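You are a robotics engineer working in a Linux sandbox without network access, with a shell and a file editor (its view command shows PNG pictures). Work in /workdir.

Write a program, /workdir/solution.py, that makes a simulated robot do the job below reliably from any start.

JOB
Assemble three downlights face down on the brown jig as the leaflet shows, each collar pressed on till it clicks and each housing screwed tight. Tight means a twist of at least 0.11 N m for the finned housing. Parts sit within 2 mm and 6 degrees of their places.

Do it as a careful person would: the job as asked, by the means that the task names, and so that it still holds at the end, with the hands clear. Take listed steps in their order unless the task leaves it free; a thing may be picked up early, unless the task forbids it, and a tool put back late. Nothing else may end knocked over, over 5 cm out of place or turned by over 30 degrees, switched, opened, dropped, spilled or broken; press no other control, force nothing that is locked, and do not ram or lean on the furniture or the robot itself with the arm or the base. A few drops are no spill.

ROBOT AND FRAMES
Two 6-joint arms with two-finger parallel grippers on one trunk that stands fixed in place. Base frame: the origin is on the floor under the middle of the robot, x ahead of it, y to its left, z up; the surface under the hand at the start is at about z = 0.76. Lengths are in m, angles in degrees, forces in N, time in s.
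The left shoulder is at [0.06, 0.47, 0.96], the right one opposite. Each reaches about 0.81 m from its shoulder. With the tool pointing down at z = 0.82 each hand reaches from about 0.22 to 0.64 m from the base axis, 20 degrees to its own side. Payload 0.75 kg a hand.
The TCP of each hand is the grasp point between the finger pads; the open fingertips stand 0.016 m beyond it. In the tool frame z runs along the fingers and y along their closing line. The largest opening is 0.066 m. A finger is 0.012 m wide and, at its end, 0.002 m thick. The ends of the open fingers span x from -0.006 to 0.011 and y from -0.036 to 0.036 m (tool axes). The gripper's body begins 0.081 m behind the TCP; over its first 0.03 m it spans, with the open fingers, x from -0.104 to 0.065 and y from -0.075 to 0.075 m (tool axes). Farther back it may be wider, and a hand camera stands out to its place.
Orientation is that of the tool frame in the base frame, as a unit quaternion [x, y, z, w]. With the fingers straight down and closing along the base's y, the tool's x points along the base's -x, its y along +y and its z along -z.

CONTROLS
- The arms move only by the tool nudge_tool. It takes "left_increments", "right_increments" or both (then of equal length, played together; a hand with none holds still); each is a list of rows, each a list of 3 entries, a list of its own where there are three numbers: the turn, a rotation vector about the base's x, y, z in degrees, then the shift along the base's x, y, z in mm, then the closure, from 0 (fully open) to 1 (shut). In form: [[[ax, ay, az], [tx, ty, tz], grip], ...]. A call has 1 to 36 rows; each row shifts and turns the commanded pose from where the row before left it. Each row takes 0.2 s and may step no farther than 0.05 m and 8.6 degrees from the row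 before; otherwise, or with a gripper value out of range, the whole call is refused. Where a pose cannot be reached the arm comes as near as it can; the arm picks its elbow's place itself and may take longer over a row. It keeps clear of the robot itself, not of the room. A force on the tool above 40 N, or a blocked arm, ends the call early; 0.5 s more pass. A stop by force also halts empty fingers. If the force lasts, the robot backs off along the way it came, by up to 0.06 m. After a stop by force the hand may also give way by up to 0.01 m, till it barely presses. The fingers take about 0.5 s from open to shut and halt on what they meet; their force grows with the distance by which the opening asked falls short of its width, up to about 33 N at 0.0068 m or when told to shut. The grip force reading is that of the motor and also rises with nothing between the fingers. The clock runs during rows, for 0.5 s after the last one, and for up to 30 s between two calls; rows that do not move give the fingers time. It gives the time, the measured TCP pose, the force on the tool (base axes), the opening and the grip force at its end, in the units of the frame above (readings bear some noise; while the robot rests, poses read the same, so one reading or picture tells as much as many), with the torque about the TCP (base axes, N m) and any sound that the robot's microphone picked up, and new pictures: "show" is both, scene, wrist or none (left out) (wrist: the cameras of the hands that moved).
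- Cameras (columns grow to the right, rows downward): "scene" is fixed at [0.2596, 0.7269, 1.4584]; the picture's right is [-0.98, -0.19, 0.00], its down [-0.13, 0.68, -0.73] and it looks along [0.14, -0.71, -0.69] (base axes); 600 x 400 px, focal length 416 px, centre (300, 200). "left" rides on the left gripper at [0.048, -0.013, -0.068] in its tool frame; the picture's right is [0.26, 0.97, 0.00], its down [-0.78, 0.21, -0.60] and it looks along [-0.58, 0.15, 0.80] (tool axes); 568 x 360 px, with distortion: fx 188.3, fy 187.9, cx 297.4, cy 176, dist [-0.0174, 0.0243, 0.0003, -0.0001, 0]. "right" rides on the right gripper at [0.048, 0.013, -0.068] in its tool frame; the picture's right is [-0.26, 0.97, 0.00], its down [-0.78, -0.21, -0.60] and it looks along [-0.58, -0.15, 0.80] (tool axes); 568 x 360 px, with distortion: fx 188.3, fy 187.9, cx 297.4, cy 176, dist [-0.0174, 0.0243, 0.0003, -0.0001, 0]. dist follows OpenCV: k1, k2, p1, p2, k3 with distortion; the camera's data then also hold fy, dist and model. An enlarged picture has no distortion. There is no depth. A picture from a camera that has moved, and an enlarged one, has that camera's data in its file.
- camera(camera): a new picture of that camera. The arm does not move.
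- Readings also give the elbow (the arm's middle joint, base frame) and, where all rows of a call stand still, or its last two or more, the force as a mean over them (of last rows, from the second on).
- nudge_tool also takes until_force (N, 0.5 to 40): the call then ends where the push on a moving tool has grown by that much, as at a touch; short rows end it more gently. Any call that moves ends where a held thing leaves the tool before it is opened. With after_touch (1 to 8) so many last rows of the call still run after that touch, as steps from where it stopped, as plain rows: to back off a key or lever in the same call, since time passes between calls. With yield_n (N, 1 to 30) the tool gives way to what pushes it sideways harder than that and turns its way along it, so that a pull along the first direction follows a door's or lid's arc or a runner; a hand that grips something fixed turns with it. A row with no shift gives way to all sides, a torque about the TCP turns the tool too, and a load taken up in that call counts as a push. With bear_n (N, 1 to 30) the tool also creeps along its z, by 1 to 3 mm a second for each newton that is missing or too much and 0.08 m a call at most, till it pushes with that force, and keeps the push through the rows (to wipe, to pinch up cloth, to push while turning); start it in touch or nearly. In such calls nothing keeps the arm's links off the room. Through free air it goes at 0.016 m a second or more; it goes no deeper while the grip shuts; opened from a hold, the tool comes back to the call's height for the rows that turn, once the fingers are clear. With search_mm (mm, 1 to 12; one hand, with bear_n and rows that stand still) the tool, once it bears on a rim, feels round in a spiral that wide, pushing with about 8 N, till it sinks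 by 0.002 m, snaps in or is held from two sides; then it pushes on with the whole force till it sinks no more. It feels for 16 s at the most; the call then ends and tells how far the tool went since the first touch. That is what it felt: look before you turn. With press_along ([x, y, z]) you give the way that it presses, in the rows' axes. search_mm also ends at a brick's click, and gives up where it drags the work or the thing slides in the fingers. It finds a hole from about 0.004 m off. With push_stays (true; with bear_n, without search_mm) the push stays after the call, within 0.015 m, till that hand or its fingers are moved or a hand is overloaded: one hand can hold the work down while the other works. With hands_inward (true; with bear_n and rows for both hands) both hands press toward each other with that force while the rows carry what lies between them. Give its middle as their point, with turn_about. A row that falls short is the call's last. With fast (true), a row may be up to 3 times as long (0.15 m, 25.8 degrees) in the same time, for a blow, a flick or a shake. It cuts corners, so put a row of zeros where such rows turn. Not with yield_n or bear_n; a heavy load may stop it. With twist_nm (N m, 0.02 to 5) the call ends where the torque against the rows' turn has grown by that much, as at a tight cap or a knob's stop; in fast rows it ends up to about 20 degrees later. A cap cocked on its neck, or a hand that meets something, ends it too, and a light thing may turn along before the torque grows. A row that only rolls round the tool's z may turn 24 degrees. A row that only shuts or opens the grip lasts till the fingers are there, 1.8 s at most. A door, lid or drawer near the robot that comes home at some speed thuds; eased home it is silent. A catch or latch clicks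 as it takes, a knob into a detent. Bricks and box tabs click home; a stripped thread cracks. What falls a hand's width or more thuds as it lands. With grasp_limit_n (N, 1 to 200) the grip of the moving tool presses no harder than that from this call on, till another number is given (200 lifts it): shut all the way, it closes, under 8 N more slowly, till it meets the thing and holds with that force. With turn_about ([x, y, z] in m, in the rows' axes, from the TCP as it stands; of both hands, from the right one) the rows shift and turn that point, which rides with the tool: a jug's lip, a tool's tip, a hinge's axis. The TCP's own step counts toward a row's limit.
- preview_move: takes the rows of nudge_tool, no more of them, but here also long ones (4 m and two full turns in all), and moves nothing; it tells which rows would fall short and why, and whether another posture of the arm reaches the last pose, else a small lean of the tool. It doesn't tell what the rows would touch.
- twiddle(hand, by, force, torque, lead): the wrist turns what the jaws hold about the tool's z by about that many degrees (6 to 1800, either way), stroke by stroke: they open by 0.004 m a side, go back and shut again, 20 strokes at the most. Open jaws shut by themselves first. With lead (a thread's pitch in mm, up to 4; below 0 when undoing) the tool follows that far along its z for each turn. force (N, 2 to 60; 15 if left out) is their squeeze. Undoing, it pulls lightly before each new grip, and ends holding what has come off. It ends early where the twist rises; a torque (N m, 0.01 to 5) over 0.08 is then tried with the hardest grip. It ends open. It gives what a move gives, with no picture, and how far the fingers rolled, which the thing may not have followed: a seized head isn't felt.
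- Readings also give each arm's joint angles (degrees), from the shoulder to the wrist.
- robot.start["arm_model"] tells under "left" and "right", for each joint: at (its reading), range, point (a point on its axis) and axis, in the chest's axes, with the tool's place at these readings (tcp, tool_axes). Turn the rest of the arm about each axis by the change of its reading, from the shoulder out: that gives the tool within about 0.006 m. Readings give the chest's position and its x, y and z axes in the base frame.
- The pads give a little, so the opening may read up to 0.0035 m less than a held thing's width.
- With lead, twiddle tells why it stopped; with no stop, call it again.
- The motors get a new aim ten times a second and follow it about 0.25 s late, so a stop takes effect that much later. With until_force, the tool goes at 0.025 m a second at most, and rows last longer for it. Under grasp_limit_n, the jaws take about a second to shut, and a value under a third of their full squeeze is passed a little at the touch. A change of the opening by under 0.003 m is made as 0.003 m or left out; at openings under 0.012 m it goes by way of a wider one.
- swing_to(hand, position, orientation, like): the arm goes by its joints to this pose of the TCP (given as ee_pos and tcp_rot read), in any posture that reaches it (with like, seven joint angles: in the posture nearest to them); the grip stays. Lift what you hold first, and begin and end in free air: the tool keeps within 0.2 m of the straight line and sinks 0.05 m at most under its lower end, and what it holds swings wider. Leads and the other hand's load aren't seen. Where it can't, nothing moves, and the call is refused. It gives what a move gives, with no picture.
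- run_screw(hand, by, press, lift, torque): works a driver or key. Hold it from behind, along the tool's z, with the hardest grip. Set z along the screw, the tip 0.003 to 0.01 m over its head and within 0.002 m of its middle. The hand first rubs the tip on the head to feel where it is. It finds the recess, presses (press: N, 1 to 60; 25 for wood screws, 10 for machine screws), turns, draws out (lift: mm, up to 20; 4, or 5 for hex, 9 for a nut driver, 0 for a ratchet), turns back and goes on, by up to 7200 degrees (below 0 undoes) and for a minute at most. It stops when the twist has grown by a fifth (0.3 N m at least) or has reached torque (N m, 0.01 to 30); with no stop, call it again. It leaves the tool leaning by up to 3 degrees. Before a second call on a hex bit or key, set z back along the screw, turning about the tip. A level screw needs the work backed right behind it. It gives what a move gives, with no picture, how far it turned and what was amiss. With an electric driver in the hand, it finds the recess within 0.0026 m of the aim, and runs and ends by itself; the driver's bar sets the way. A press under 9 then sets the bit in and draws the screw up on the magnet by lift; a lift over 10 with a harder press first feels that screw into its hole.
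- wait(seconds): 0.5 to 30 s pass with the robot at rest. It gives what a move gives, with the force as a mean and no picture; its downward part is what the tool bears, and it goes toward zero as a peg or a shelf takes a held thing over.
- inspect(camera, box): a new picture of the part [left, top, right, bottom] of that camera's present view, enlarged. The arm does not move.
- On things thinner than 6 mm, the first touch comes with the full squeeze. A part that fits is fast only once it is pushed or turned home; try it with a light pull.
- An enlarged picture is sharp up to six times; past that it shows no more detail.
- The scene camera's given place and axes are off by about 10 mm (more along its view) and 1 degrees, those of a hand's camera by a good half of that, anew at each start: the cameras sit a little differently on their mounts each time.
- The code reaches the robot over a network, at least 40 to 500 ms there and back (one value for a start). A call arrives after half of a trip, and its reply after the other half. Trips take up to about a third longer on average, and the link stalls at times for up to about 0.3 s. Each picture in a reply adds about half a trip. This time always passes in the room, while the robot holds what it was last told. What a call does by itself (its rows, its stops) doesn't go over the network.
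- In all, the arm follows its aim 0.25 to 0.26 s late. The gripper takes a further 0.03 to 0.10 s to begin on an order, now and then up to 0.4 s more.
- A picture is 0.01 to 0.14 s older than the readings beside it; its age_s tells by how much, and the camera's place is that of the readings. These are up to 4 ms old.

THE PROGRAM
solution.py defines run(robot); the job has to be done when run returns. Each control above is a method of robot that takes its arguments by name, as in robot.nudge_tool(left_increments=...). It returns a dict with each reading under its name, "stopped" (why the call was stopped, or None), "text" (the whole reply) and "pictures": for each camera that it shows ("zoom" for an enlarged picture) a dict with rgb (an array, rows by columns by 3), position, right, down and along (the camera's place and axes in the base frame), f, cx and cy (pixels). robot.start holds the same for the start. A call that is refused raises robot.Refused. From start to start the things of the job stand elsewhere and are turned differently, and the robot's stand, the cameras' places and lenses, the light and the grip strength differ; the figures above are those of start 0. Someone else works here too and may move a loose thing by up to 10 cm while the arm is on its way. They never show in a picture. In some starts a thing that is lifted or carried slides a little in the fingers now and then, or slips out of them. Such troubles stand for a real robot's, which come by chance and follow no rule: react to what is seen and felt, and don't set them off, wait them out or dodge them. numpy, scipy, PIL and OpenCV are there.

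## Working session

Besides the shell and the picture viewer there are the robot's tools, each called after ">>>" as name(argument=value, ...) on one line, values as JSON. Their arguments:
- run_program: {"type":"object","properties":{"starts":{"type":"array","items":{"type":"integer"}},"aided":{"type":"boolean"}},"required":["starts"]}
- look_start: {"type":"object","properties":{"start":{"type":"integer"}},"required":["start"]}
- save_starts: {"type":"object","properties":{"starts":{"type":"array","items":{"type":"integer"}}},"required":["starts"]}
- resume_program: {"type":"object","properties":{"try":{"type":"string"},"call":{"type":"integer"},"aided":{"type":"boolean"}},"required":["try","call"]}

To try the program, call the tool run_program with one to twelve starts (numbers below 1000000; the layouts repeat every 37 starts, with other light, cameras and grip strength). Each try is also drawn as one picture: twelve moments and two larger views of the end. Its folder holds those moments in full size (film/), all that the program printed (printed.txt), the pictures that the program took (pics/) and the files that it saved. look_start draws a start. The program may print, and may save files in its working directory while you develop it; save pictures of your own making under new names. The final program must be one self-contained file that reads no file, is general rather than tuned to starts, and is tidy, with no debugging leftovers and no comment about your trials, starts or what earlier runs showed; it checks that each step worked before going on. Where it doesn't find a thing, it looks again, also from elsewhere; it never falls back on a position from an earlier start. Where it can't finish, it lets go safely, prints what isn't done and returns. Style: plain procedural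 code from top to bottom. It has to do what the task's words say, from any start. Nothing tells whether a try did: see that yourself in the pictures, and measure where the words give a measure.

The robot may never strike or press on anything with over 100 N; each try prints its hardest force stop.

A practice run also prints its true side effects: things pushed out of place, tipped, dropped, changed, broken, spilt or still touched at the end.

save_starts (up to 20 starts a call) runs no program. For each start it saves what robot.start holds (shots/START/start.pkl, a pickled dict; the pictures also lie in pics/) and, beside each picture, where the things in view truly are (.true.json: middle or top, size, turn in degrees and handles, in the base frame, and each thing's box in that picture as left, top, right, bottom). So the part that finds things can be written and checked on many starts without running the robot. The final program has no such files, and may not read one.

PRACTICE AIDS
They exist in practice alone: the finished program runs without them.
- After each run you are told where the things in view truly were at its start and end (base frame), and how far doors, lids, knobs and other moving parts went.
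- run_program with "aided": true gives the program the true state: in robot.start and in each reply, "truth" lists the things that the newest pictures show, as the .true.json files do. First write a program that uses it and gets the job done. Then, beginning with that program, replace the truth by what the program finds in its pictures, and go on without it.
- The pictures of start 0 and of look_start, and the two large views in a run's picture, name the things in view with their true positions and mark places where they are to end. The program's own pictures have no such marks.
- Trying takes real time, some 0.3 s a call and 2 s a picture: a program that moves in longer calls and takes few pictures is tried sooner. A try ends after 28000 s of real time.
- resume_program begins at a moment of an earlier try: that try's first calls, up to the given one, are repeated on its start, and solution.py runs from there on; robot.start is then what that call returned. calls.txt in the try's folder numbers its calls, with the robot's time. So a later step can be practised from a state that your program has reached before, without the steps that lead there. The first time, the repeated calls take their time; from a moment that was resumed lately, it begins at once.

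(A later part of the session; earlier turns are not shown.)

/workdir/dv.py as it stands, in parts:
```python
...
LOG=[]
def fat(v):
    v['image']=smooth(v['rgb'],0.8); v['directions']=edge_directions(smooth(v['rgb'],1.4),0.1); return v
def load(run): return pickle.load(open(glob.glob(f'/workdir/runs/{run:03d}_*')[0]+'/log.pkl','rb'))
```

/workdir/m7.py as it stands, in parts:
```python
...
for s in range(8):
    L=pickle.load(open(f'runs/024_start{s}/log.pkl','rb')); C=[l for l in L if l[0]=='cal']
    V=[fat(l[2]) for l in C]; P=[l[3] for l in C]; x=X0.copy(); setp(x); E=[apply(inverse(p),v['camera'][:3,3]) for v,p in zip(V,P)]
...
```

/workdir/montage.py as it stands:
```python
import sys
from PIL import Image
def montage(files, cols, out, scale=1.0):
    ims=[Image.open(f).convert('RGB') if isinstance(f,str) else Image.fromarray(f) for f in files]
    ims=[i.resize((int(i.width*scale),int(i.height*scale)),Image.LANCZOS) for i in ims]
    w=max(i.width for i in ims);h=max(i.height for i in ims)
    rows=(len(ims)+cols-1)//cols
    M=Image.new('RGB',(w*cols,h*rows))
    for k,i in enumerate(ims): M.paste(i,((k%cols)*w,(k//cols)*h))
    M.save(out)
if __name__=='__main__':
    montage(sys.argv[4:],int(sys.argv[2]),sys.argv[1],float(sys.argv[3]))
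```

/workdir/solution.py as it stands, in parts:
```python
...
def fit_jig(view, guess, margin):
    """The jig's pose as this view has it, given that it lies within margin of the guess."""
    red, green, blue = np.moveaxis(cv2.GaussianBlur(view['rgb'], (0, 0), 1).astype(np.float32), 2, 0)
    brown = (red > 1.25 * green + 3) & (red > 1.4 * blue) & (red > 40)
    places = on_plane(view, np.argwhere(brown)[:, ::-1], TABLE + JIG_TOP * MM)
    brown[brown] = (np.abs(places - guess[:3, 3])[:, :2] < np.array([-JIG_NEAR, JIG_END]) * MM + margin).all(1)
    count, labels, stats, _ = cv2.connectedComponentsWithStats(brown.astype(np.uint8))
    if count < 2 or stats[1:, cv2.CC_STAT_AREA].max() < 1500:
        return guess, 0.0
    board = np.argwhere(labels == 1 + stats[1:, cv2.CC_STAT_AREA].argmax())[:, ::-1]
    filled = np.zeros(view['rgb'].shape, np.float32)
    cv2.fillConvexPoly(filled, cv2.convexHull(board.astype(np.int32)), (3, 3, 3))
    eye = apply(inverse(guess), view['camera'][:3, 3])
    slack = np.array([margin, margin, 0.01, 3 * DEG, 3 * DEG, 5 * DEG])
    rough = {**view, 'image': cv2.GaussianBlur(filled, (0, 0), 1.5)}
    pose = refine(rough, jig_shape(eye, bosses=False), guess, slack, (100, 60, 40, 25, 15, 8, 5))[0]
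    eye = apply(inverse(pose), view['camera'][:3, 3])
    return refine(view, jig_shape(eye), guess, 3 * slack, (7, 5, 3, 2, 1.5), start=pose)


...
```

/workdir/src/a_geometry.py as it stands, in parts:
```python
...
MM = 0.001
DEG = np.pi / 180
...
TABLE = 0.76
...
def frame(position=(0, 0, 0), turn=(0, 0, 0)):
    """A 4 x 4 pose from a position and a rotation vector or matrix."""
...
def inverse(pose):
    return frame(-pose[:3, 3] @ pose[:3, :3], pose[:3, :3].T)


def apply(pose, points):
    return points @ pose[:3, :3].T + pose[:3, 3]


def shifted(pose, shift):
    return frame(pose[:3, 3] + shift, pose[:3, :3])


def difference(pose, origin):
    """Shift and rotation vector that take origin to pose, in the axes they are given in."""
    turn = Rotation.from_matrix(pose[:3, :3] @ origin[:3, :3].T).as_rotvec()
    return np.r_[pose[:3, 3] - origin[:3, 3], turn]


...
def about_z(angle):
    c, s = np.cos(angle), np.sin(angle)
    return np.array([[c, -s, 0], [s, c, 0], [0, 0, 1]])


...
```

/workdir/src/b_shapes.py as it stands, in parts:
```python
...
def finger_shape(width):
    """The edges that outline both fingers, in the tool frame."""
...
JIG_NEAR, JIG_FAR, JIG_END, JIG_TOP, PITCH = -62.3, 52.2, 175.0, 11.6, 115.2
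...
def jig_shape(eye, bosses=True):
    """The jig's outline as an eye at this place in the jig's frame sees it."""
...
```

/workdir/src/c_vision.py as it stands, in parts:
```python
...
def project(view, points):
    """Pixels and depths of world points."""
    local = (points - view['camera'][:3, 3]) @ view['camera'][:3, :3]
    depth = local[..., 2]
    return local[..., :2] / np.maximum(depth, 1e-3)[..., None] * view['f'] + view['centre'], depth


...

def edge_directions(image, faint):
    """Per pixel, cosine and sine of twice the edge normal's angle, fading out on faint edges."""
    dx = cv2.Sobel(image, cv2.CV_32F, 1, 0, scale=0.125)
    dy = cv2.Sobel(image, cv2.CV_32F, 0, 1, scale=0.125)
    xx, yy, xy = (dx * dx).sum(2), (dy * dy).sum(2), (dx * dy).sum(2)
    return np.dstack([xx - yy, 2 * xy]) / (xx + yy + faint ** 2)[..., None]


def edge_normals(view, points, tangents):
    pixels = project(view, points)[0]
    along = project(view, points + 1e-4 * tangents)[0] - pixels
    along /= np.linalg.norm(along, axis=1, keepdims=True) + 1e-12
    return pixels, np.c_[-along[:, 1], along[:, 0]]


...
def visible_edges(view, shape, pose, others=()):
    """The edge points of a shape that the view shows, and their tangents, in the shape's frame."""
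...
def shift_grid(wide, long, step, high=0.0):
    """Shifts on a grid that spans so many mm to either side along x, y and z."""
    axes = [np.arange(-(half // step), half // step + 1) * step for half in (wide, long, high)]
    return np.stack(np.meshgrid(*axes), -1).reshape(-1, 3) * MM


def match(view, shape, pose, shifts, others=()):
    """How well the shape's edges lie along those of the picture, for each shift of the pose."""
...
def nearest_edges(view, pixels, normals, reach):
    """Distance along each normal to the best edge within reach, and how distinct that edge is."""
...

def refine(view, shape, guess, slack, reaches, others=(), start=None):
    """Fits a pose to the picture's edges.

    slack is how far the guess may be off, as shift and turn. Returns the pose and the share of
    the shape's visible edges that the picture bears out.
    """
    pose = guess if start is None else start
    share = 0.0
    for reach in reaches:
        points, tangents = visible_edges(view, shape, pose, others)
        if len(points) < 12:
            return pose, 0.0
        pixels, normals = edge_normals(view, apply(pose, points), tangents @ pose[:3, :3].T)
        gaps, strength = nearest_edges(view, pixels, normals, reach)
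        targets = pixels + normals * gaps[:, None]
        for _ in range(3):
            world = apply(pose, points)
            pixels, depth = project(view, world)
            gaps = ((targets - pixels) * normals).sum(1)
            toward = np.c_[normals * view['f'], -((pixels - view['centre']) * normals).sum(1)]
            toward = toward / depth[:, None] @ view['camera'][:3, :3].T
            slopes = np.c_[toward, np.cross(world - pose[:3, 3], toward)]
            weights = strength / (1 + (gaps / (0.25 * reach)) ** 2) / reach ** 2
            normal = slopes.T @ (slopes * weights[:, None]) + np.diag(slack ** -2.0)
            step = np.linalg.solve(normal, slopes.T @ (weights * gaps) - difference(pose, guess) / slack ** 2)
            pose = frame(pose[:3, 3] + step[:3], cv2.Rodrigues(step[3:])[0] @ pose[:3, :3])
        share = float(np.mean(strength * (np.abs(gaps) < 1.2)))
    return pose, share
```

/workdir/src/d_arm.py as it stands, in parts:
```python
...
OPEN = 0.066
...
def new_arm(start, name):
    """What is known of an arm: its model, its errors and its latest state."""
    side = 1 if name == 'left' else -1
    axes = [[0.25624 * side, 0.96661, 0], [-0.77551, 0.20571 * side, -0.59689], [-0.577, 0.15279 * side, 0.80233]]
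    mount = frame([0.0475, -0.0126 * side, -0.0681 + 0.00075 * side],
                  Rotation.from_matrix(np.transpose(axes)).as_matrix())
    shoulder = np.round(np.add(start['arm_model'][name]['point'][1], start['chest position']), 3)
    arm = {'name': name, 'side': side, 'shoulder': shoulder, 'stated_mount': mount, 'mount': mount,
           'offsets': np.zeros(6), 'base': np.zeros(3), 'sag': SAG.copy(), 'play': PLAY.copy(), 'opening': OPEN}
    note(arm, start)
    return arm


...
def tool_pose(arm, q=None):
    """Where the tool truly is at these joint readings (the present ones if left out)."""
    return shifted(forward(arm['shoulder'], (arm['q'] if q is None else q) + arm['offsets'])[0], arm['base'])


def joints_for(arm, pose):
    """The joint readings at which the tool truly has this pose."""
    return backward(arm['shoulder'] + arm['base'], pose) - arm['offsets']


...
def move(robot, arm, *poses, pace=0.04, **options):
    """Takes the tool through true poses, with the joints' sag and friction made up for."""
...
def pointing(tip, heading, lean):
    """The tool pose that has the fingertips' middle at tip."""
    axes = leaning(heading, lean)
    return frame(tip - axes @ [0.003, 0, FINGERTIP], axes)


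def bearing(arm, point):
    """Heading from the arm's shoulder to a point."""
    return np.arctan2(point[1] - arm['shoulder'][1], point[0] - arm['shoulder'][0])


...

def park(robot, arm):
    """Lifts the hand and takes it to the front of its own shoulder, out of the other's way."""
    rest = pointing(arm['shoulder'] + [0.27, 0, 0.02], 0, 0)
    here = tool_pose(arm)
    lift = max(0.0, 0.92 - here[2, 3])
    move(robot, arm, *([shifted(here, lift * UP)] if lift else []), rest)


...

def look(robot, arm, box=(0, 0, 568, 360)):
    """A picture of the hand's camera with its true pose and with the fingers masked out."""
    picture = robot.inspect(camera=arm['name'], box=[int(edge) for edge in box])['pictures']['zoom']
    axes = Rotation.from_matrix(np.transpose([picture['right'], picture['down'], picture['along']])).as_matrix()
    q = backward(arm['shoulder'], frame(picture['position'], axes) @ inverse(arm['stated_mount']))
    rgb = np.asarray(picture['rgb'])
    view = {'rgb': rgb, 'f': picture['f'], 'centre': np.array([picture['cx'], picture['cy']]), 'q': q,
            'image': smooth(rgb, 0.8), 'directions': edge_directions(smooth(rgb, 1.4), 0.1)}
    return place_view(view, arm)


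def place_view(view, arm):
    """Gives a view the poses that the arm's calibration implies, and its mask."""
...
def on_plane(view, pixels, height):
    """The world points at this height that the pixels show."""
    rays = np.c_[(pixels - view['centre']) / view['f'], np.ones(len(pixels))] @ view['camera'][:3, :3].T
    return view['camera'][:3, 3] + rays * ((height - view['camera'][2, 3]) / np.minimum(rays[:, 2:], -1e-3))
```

View /workdir/v/a.png

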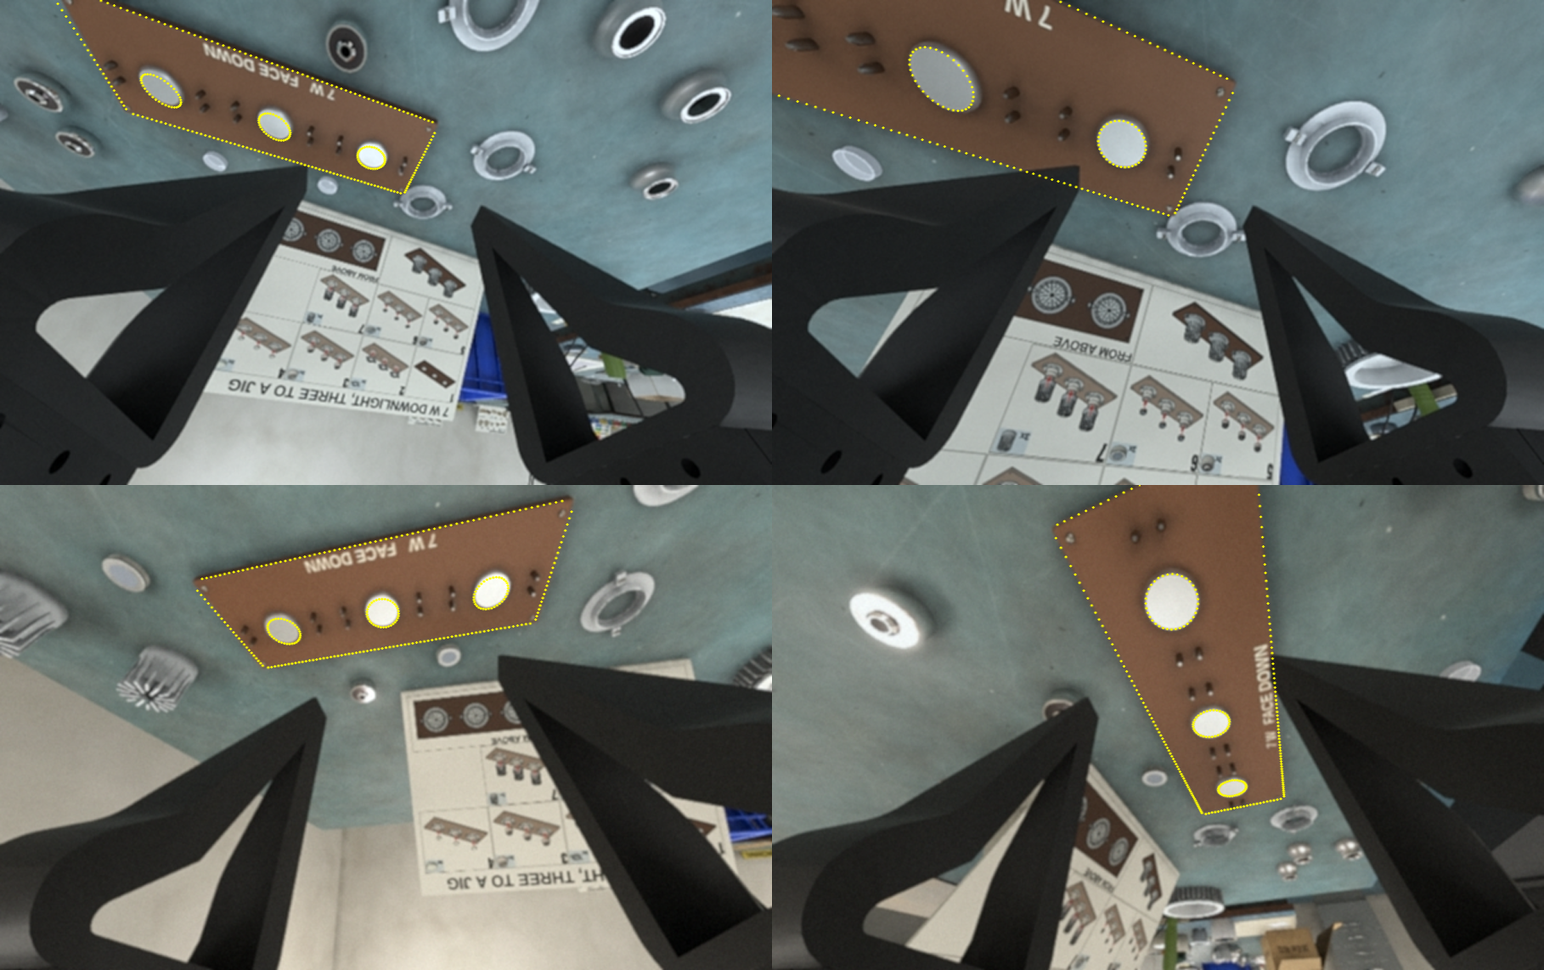

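```bash
cd /workdir; python - <<'E'
s=open('src/c_vision.py').read()
i=s.index('def refine(')
s=s[:i]+'''def refine(view, shape, guess, slack, reaches, others=(), start=None):
    """Fits a pose to the picture's edges; slack is how far the guess may be off, as shift and turn.

    The fit holds the pose, its covariance, and the share of the shape's visible edges that the
    picture bears out.
    """
    pose = guess if start is None else start
    for reach in reaches:
        points, tangents = visible_edges(view, shape, pose, others)
        if len(points) < 12:
            return {'pose': pose, 'share': 0.0, 'spread': np.diag(slack ** 2)}
        pixels, normals = edge_normals(view, apply(pose, points), tangents @ pose[:3, :3].T)
        gaps, strength = nearest_edges(view, pixels, normals, reach)
        targets = pixels + normals * gaps[:, None]
        for _ in range(3):
            world = apply(pose, points)
            pixels, depth = project(view, world)
            gaps = ((targets - pixels) * normals).sum(1)
            toward = np.c_[normals * view['f'], -((pixels - view['centre']) * normals).sum(1)]
            toward = toward / depth[:, None] @ view['camera'][:3, :3].T
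            slopes = np.c_[toward, np.cross(world - pose[:3, 3], toward)]
            weights = strength / (1 + (gaps / (0.25 * reach)) ** 2) / reach ** 2
            spread = np.linalg.inv(slopes.T @ (slopes * weights[:, None]) + np.diag(slack ** -2.0))
            step = spread @ (slopes.T @ (weights * gaps) - difference(pose, guess) / slack ** 2)
            pose = frame(pose[:3, 3] + step[:3], cv2.Rodrigues(step[3:])[0] @ pose[:3, :3])
    return {'pose': pose, 'share': float(np.mean(strength * (np.abs(gaps) < 1.2))), 'spread': spread}


'''
open('src/c_vision.py','w').write(s)
E
cat > src/e_calibration.py <<'E'
# ---------------------------------------------------------------- finding the jig and calibrating on it

JIG_SEARCH = ((0.39, 0.05), (0.34, 0.0), (0.44, 0.12), (0.32, 0.15), (0.36, -0.05))
CALIBRATION_VIEWS = (  # station (1 is the one nearest to the arm), heading from the radial, lean, tip height
    (0.6, 0, 12, 0.92), (1, -45, 8, 0.87), (1, 50, 8, 0.87), (0.7, 35, 28, 0.86), (0.7, -40, 28, 0.86),
    (0, 0, 32, 0.86), (1, 0, -5, 0.86), (0, -20, 20, 0.87), (0, 25, 22, 0.87))
CALIBRATION_BOX = (127, 0, 467, 215)


def fit_fingers(view):
    """The gripper's pose as this view has it, from the outline of the open fingers."""
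    dark = cv2.GaussianBlur(np.clip(view['rgb'].max(2), 45, 85).astype(np.float32), (0, 0), view['f'] / 160)
    dark = np.dstack([dark / 12] * 3)
    bare = {**view, 'free': np.pad(np.ones(np.subtract(dark.shape[:2], 4), np.uint8), 2)}
    rough = {**bare, 'image': dark, 'directions': edge_directions(dark, 0.1)}
    shape = finger_shape(OPEN)
    shifts = shift_grid(13, 13, 1, 13) @ view['camera'][:3, :3].T
    start = shifted(view['tool'], shifts[match(rough, shape, view['tool'], shifts).argmax()])
    slack = np.repeat([20 * MM, 3 * DEG], 3)
    start = refine(rough, shape, view['tool'], slack, (12, 7, 4), start=start)['pose']
    return refine(bare, shape, view['tool'], slack, (2.5, 1.5), start=start)


def fit_jig(view, guess, margin):
    """The jig's pose as this view has it, given that it lies within margin of the guess."""
    red, green, blue = np.moveaxis(cv2.GaussianBlur(view['rgb'], (0, 0), 1).astype(np.float32), 2, 0)
    brown = (red > 1.25 * green + 3) & (red > 1.4 * blue) & (red > 40)
    places = on_plane(view, np.argwhere(brown)[:, ::-1], TABLE + JIG_TOP * MM)
    brown[brown] = (np.abs(places - guess[:3, 3])[:, :2] < np.array([-JIG_NEAR, JIG_END]) * MM + margin).all(1)
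    count, labels, stats, _ = cv2.connectedComponentsWithStats(brown.astype(np.uint8))
    if count < 2 or stats[1:, cv2.CC_STAT_AREA].max() < 1500:
        return {'share': 0.0}
    board = np.argwhere(labels == 1 + stats[1:, cv2.CC_STAT_AREA].argmax())[:, ::-1]
    filled = np.zeros(view['rgb'].shape, np.float32)
    cv2.fillConvexPoly(filled, cv2.convexHull(board.astype(np.int32)), (3, 3, 3))
    rough = {**view, 'image': cv2.GaussianBlur(filled, (0, 0), 1.5)}
    slack = np.array([margin, margin, 0.01, 2 * DEG, 2 * DEG, 4 * DEG])
    outline = jig_shape(apply(inverse(guess), view['camera'][:3, 3]), bosses=False)
    start = refine(rough, outline, guess, slack, (100, 60, 40, 25, 15, 8))['pose']
    shape = jig_shape(apply(inverse(start), view['camera'][:3, 3]))
    return refine(view, shape, guess, 4 * slack, (8, 5, 3, 2, 1.5), start=start)


def sighting(view, fit, is_jig):
    """A fit with what is needed to compare it with a model of the arm."""
    wobble = np.diag(np.repeat([0.3 * MM, 0.08 * DEG] if is_jig else [0.3 * MM, 0.5 * DEG], 3))
    wobble[:3, 3:] = np.cross(wobble[3:, 3:], fit['pose'][:3, 3] - view['tool'][:3, 3]).T
    weight = np.linalg.inv(np.linalg.cholesky(fit['spread'] + wobble @ wobble.T))
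    return {'q': view['q'], 'camera': view['camera'], 'pose': fit['pose'], 'weight': weight, 'is_jig': is_jig}


def solve_errors(arm, sightings, jig):
    """Finds the joint offsets, base shift and camera mount that explain the sightings; returns the misfit."""
    stated = arm['stated_mount']
    slack = np.r_[np.array([3, 0.7, 0.7, 2.5, 2.5, 2.5]) * DEG, 0.03, 0.03, 0.01, np.repeat([6 * MM, 0.7 * DEG], 3)]

    def misfit(scaled):
        x = scaled * slack
        arm['offsets'], arm['base'] = x[:6], x[6:9]
        arm['mount'] = frame(stated[:3, 3] + x[9:12], cv2.Rodrigues(x[12:])[0] @ stated[:3, :3])
        errors = []
        for seen in sightings:
            in_tool = inverse(tool_pose(arm, seen['q'])) @ jig if seen['is_jig'] else np.eye(4)
            error = seen['weight'] @ difference(seen['camera'] @ inverse(arm['mount']) @ in_tool, seen['pose'])
            errors.append(error / (1 + error @ error / 25) ** 0.25)
        return np.r_[np.ravel(errors), scaled]

    errors = misfit(least_squares(misfit, np.zeros(15), max_nfev=8).x)[:-15].reshape(-1, 6)
    return np.sqrt(np.mean(errors[[seen['is_jig'] for seen in sightings]] ** 2, axis=1))


def calibrate(robot, arm, jig):
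    """Finds the jig (unless it is known) and, on it, the arm's errors. Returns the jig's pose or None."""
    sightings = []

    def sight(box, guess, margin):
        view = look(robot, arm, box)
        fingers = fit_fingers(view)
        if fingers['share'] > 0.8:
            sightings.append(sighting(view, fingers, False))
            arm['mount'] = inverse(fingers['pose']) @ view['camera']
        board = fit_jig(place_view(view, arm), guess, margin)
        LOG.append(('cal', arm['name'], view, board, fingers))
        if board['share'] > 0.55:
            sightings.append(sighting(view, board, True))
        return board['share'] > 0.55

    for x, y in JIG_SEARCH:
        move(robot, arm, pointing(np.array([x, y * arm['side'], 0.97]), 0, 16 * DEG))
        if sight(WHOLE, *((frame([0.49, 0, TABLE]), 0.14) if jig is None else (jig, 0.06))):
            break
    else:
        return None
    if jig is None:
        jig = frame([*sightings[-1]['pose'][:2, 3], TABLE])
    solve_errors(arm, sightings, jig)
    for station, turn, lean, height in CALIBRATION_VIEWS:
        tip = np.r_[jig[:2, 3] + [0, station * arm['side'] * PITCH * MM], height]
        move(robot, arm, within_reach(arm, pointing(tip, bearing(arm, tip) + turn * DEG, lean * DEG)))
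        sight(CALIBRATION_BOX, jig, 0.04)
        misfits = solve_errors(arm, sightings, jig)
    print(arm['name'], len(sightings), misfits.round(1), arm['offsets'] / DEG, arm['base'] / MM, difference(arm['mount'], arm['stated_mount']) / np.repeat([MM, DEG], 3))
    return jig if (misfits < 2).sum() >= 5 else None


E
python - <<'E'
s=open('/workdir/src/d_arm.py').read()
s=s.replace("def look(robot, arm, box=(0, 0, 568, 360)):","WHOLE = (0, 0, 568, 360)\n\n\ndef look(robot, arm, box):")
s=s.replace('''def park(robot''','''def within_reach(arm, pose):
    """The pose, drawn toward the shoulder as far as the arm needs it."""
    inward = about_z(bearing(arm, pose[:3, 3])) @ [-0.01, 0, 0]
    while joints_for(arm, pose)[2] < 22 * DEG:
        pose = shifted(pose, inward)
    return pose


def park(robot''')
open('/workdir/src/d_arm.py','w').write(s)
E
cat > m8.py <<'E'
from dv import *
import time
for s in range(8):
  L=pickle.load(open(f'runs/024_start{s}/log.pkl','rb'))
  for _,arm,jig in [l for l in L if l[0]=='arm']:
    S=[]
    for l in [l for l in L if l[0]=='cal' and l[1]==arm['name']]:
        arm['width']=0.066; v=place_view(fat(l[2]),arm); S+=[sighting(v,fit_fingers(v),False),sighting(v,fit_jig(v,jig,0.04),True)]
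    t=time.time(); m=solve_errors(arm,S,jig)
    print(s,arm['name'][0],m.round(1),(arm['offsets']/DEG).round(1),(arm['base']/MM).round(1),(difference(arm['mount'],arm['stated_mount'])/np.repeat([MM,DEG],3)).round(1),round(time.time()-t,2))
E
python m8.py
```

```text
0 l [1.3 0.4 0.7 0.6 0.8 0.4 0.3 0.4 0.4 1.6] [ 0.6 -0.4 -0.4 -1.6 -0.8 -2.2] [-3.5  9.2 -3.8] [  5.4   1.5 -10.1  -0.   -0.1  -0.3] 0.34
0 r [3.1 0.4 0.6 0.4 2.2 0.7 1.1 0.6 0.6 0.7] [ 0.8  0.1  0.  -1.7 -0.6 -3.1] [3.  6.6 1.7] [ 1.1 -3.6  3.7  0.  -0.4 -0.8] 0.31
1 l [0.5 0.4 0.5 0.3 0.7 0.2 0.2 0.5 0.3 0.6] [-1.1 -0.1 -0.5  3.7  0.   0.4] [-14.5  -4.2  -3.3] [-3.4 -1.9  2.2 -0.5  0.  -0.1] 0.36
1 r [2.7 0.6 1.  0.7 2.1 0.9 0.4 0.7 0.5 1.5] [-1.1  0.3 -0.7  3.3 -3.3 -0.9] [-27.2  -6.    1.6] [-8.7  1.4 10.  -0.1  0.4 -0.1] 0.25
2 l [2.8 0.4 0.6 0.3 0.8 0.1 0.2 0.4 0.3 0.4] [ 0.2 -0.4 -0.5 -0.3 -1.3 -1.9] [-5.3 11.6 -4.9] [ 6.7 -1.2 -0.5  0.3  0.   0.3] 0.31
2 r [2.5 0.5 0.6 0.3 2.2 0.9 0.6 0.6 0.5 0.6] [ 0.7 -0.1 -0.1 -2.   1.5  3. ] [ 6.9 11.6 -0.9] [ 3.6 -3.1  5.5  0.   0.2  0. ] 0.3
3 l [2.7 1.2 0.8 0.9 1.1 0.4 0.3 1.  1.1 1.8] [ 0.2 -0.1 -0.3 -0.  -1.   0.3] [-0.5  9.4 -1.4] [-4.8  0.2 -6.2  0.2  0.2 -0.1] 0.34
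3 r [0.7 0.4 0.7 0.5 0.6 0.5 0.6 0.7 0.6 0.4] [ 0.4  0.2  0.1 -0.8  1.5 -2.7] [12.3  9.5  2.8] [ 3.1  0.6  0.8  0.4 -0.2  0.2] 0.35
4 l [2.3 0.8 1.7 1.1 1.7 1.8 0.6 1.6 0.4 2.4] [ 0.8 -0.1  0.2 -1.6 -1.4 -2.7] [-9.   7.9  0.9] [-0.   0.2 10.7 -0.2  0.1 -0.2] 0.3
4 r [2.6 0.3 0.5 0.5 0.6 0.5 0.4 0.7 0.5 0.5] [-1.3 -0.4  0.2  5.  -1.4 -2.9] [-6.1  0.1 -0.5] [-6.2  0.7  4.9  0.2 -0.3  0.3] 0.3
5 l [3.1 1.5 1.3 1.  1.5 1.5 0.7 0.9 0.4 2.5] [-0.2 -0.2  0.1  1.5 -1.1 -4.7] [-18.1  -3.6  -1.5] [ 0.6  1.1 -3.1 -1.  -0.1  0.6] 0.34
5 r [0.5 0.4 0.6 0.7 0.2 0.4 0.3 0.7 0.4 0.6] [ 0.6 -0.1  0.5 -1.7  0.3 -0.5] [-7.9 -1.9  1.1] [ 1.3  4.5 -0.8  0.2  0.3 -0.1] 0.35
6 l [2.5 0.5 0.9 0.8 1.1 1.7 0.7 0.9 0.6 1.8] [ 0.8 -0.4 -0.1 -2.5  1.   2.2] [19.   1.6 -2.3] [-4.5 -0.1 -0.3 -0.2 -0.2 -0.2] 0.35
6 r [0.7 0.5 0.5 0.6 0.6 0.6 1.7 0.4 0.6 0.3] [ 0.8 -0.2  0.4 -2.  -0.8  0.2] [18.2 -1.8  0.7] [ 5.1  1.1  3.4  0.5 -0.2 -0.1] 0.27
7 l [3.  1.3 1.5 0.7 1.1 0.7 0.6 1.2 0.4 2. ] [ 0.7 -0.5  0.  -1.5 -0.7  2.7] [ 8.7  8.8 -2.5] [-1.2  0.6  4.  -0.1 -0.2  0.2] 0.34
7 r [0.6 0.3 0.6 0.5 0.5 0.3 0.3 0.4 0.4 0.4] [ 0.1 -0.2 -0.1  0.   0.8 -1.2] [15.4  6.1 -1.3] [-3.7 -2.2 -3.7  0.3 -0.2  0.5] 0.32
```

```bash
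cd /workdir && ls && wc -l src/*.py *.py && cat src/a_geometry.py src/b_shapes.py
```

```text
ba1.pkl
ba1.py
cal15.py
dbg.py
devlib.py
dv.py
exp.py
kin.py
m1.py
m2.py
m3.py
m4.py
m5.py
m6.py
m7.py
m8.py
montage.py
mv1.py
pics
runs
shots
solution.py
src
start0
t1.py
t10.py
t2.py
t3.py
t4.py
t5.py
t6.py
t7.py
t8.py
t9.py
tv.py
v
   93 src/a_geometry.py
   69 src/b_shapes.py
  123 src/c_vision.py
  174 src/d_arm.py
  105 src/e_calibration.py
  106 ba1.py
   33 cal15.py
    8 dbg.py
   30 devlib.py
   39 dv.py
   16 exp.py
   24 kin.py
   16 m1.py
   33 m2.py
   39 m3.py
   19 m4.py
   37 m5.py
   15 m6.py
   21 m7.py
   10 m8.py
   12 montage.py
   22 mv1.py
  579 solution.py
   20 t1.py
    6 t10.py
   16 t2.py
   16 t3.py
   15 t4.py
   12 t5.py
   35 t6.py
    5 t7.py
   24 t8.py
    4 t9.py
   22 tv.py
 1798 total
"""Assembles three downlights on their jig with two arms and their wrist cameras."""
import cv2
import numpy as np
from scipy.ndimage import map_coordinates, maximum_filter
from scipy.optimize import least_squares
from scipy.spatial.transform import Rotation

MM = 0.001
DEG = np.pi / 180
UP = np.array([0.0, 0.0, 1.0])
TABLE = 0.76


# ---------------------------------------------------------------- frames and kinematics

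UPPER_ARM, FOREARM, HAND = 0.30585, 0.3, 0.1998
FINGERTIP = 0.016
ELBOW_BEND = 11.227


def frame(position=(0, 0, 0), turn=(0, 0, 0)):
    """A 4 x 4 pose from a position and a rotation vector or matrix."""
    pose = np.eye(4)
    turn = np.asarray(turn, float)
    pose[:3, :3] = turn if turn.ndim == 2 else cv2.Rodrigues(turn)[0]
    pose[:3, 3] = position
    return pose


def inverse(pose):
    return frame(-pose[:3, 3] @ pose[:3, :3], pose[:3, :3].T)


def apply(pose, points):
    return points @ pose[:3, :3].T + pose[:3, 3]


def shifted(pose, shift):
    return frame(pose[:3, 3] + shift, pose[:3, :3])


def difference(pose, origin):
    """Shift and rotation vector that take origin to pose, in the axes they are given in."""
    turn = Rotation.from_matrix(pose[:3, :3] @ origin[:3, :3].T).as_rotvec()
    return np.r_[pose[:3, 3] - origin[:3, 3], turn]


def wrap(angle, period=2 * np.pi):
    return (angle + period / 2) % period - period / 2


def about_y(angle):
    c, s = np.cos(angle), np.sin(angle)
    return np.array([[c, 0, s], [0, 1, 0], [-s, 0, c]])


def about_z(angle):
    c, s = np.cos(angle), np.sin(angle)
    return np.array([[c, -s, 0], [s, c, 0], [0, 0, 1]])


def leaning(heading, lean):
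    """Tool axes with the fingers down, leaning toward a heading, and a level closing line."""
    return about_z(heading) @ about_y(np.pi - lean)


def forward(shoulder, q):
    """Pose of the TCP and the arm's Jacobian at the joint angles q."""
    base = about_z(q[0])
    upper = base @ about_y(q[1])
    fore = upper @ about_y(q[2])
    rolled = fore @ about_z(q[3])
    hand = rolled @ about_y(q[4]) @ about_z(q[5])
    elbow = shoulder + UPPER_ARM * upper[:, 2]
    wrist = elbow + FOREARM * fore[:, 2]
    tcp = wrist + HAND * hand[:, 2]
    axes = np.array([UP, base[:, 1], base[:, 1], fore[:, 2], rolled[:, 1], hand[:, 2]])
    levers = tcp - np.array([shoulder, shoulder, elbow, wrist, wrist, wrist])
    return frame(tcp, hand), np.hstack([np.cross(axes, levers), axes]).T


def backward(shoulder, pose):
    """Joint angles for a TCP pose; a pose beyond reach gives a straight elbow."""
    wrist = pose[:3, 3] - HAND * pose[:3, 2] - shoulder
    bend = np.clip((wrist @ wrist - UPPER_ARM ** 2 - FOREARM ** 2) / (2 * UPPER_ARM * FOREARM), -1, 1)
    swing, elbow = np.arctan2(wrist[1], wrist[0]), np.arccos(bend)
    lift = (np.arctan2(np.hypot(wrist[0], wrist[1]), wrist[2])
            - np.arctan2(FOREARM * np.sin(elbow), UPPER_ARM + FOREARM * bend))
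    m = (about_z(swing) @ about_y(lift + elbow)).T @ pose[:3, :3]
    return np.array([swing, lift, elbow, np.arctan2(m[1, 2], m[0, 2]),
                     np.arccos(np.clip(m[2, 2], -1, 1)), np.arctan2(m[2, 1], -m[2, 0])])


# ---------------------------------------------------------------- what the things look like

CELL = 0.2 * MM


def circle(radius, height, y=0.0, count=72):
    """Points and tangents of a level circle; sizes in mm."""
    angle = np.arange(count) * 2 * np.pi / count
    c, s = np.cos(angle), np.sin(angle)
    return np.c_[radius * c, radius * s + y, np.full(count, height)] * MM, np.c_[-s, c, np.zeros(count)]


def line(start, end, count):
    """Points and tangents of a straight edge, clear of its ends; sizes in mm."""
    start, end = np.array(start) * MM, np.array(end) * MM
    points = start + (end - start) * ((np.arange(count) + 1) / (count + 1))[:, None]
    return points, np.tile((end - start) / np.linalg.norm(end - start), (count, 1))


def turned(edge, angle):
    return tuple(part @ about_z(angle).T for part in edge)


def make_shape(edges, profile=None):
    """A thing's visible edges and, for a round thing, the solid that its (r, z) profile sweeps."""
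    solid = None
    if profile:
        solid = np.zeros((350, 250), np.uint8)
        cv2.fillPoly(solid, [np.round(np.array(profile) * MM / CELL).astype(np.int32)], 1)
        solid = cv2.erode(solid, np.ones((3, 3)))
    return {'points': np.vstack([edge[0] for edge in edges]),
            'tangents': np.vstack([edge[1] for edge in edges]), 'solid': solid}


def finger_shape(width):
    """The edges that outline both fingers, in the tool frame."""
    edges = []
    for side in (-1, 1):
        def at(x, y, z):
            return x, side * (width / MM / 2 + y), z
        edges += [line(at(8.1, 1.76, 16), at(14.3, 14.75, -14), 20), line(at(7.5, 0, 16), at(-1.5, 0, 16), 8),
                  line(at(-1.8, 0, 16), at(-12.05, 2.75, -14), 20)]
    return make_shape(edges)


def finger_corners(width, side):
    """Corners of a block that holds one finger, in the tool frame."""
    corners = np.array([(8.2, 0, 16), (8.2, 1.8, 16), (-1.8, 0, 16), (-1.8, 1.8, 16),
                        (21, 5, -44), (21, 28, -44), (-22.5, 5, -44), (-22.5, 28, -44)]) * MM
    return (corners + [0, width / 2, 0]) * [1, side, 1]


JIG_NEAR, JIG_FAR, JIG_END, JIG_TOP, PITCH = -62.3, 52.2, 175.0, 11.6, 115.2
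BOSS = (17.25, 17.6)


def jig_shape(eye, bosses=True):
    """The jig's outline as an eye at this place in the jig's frame sees it."""
    corners = [(JIG_NEAR, -JIG_END), (JIG_NEAR, JIG_END), (JIG_FAR, JIG_END), (JIG_FAR, -JIG_END)]
    facing = [eye[0] < JIG_NEAR * MM, eye[1] > JIG_END * MM, eye[0] > JIG_FAR * MM, eye[1] < -JIG_END * MM]
    edges = []
    for k, count in enumerate((70, 24, 70, 24)):
        height = 0.3 if facing[k] else JIG_TOP
        edges.append(line((*corners[k], height), (*corners[(k + 1) % 4], height), count))
    if bosses:
        edges += [circle(*BOSS, y=k * PITCH, count=36) for k in (-1, 0, 1)]
    return make_shape(edges)
```

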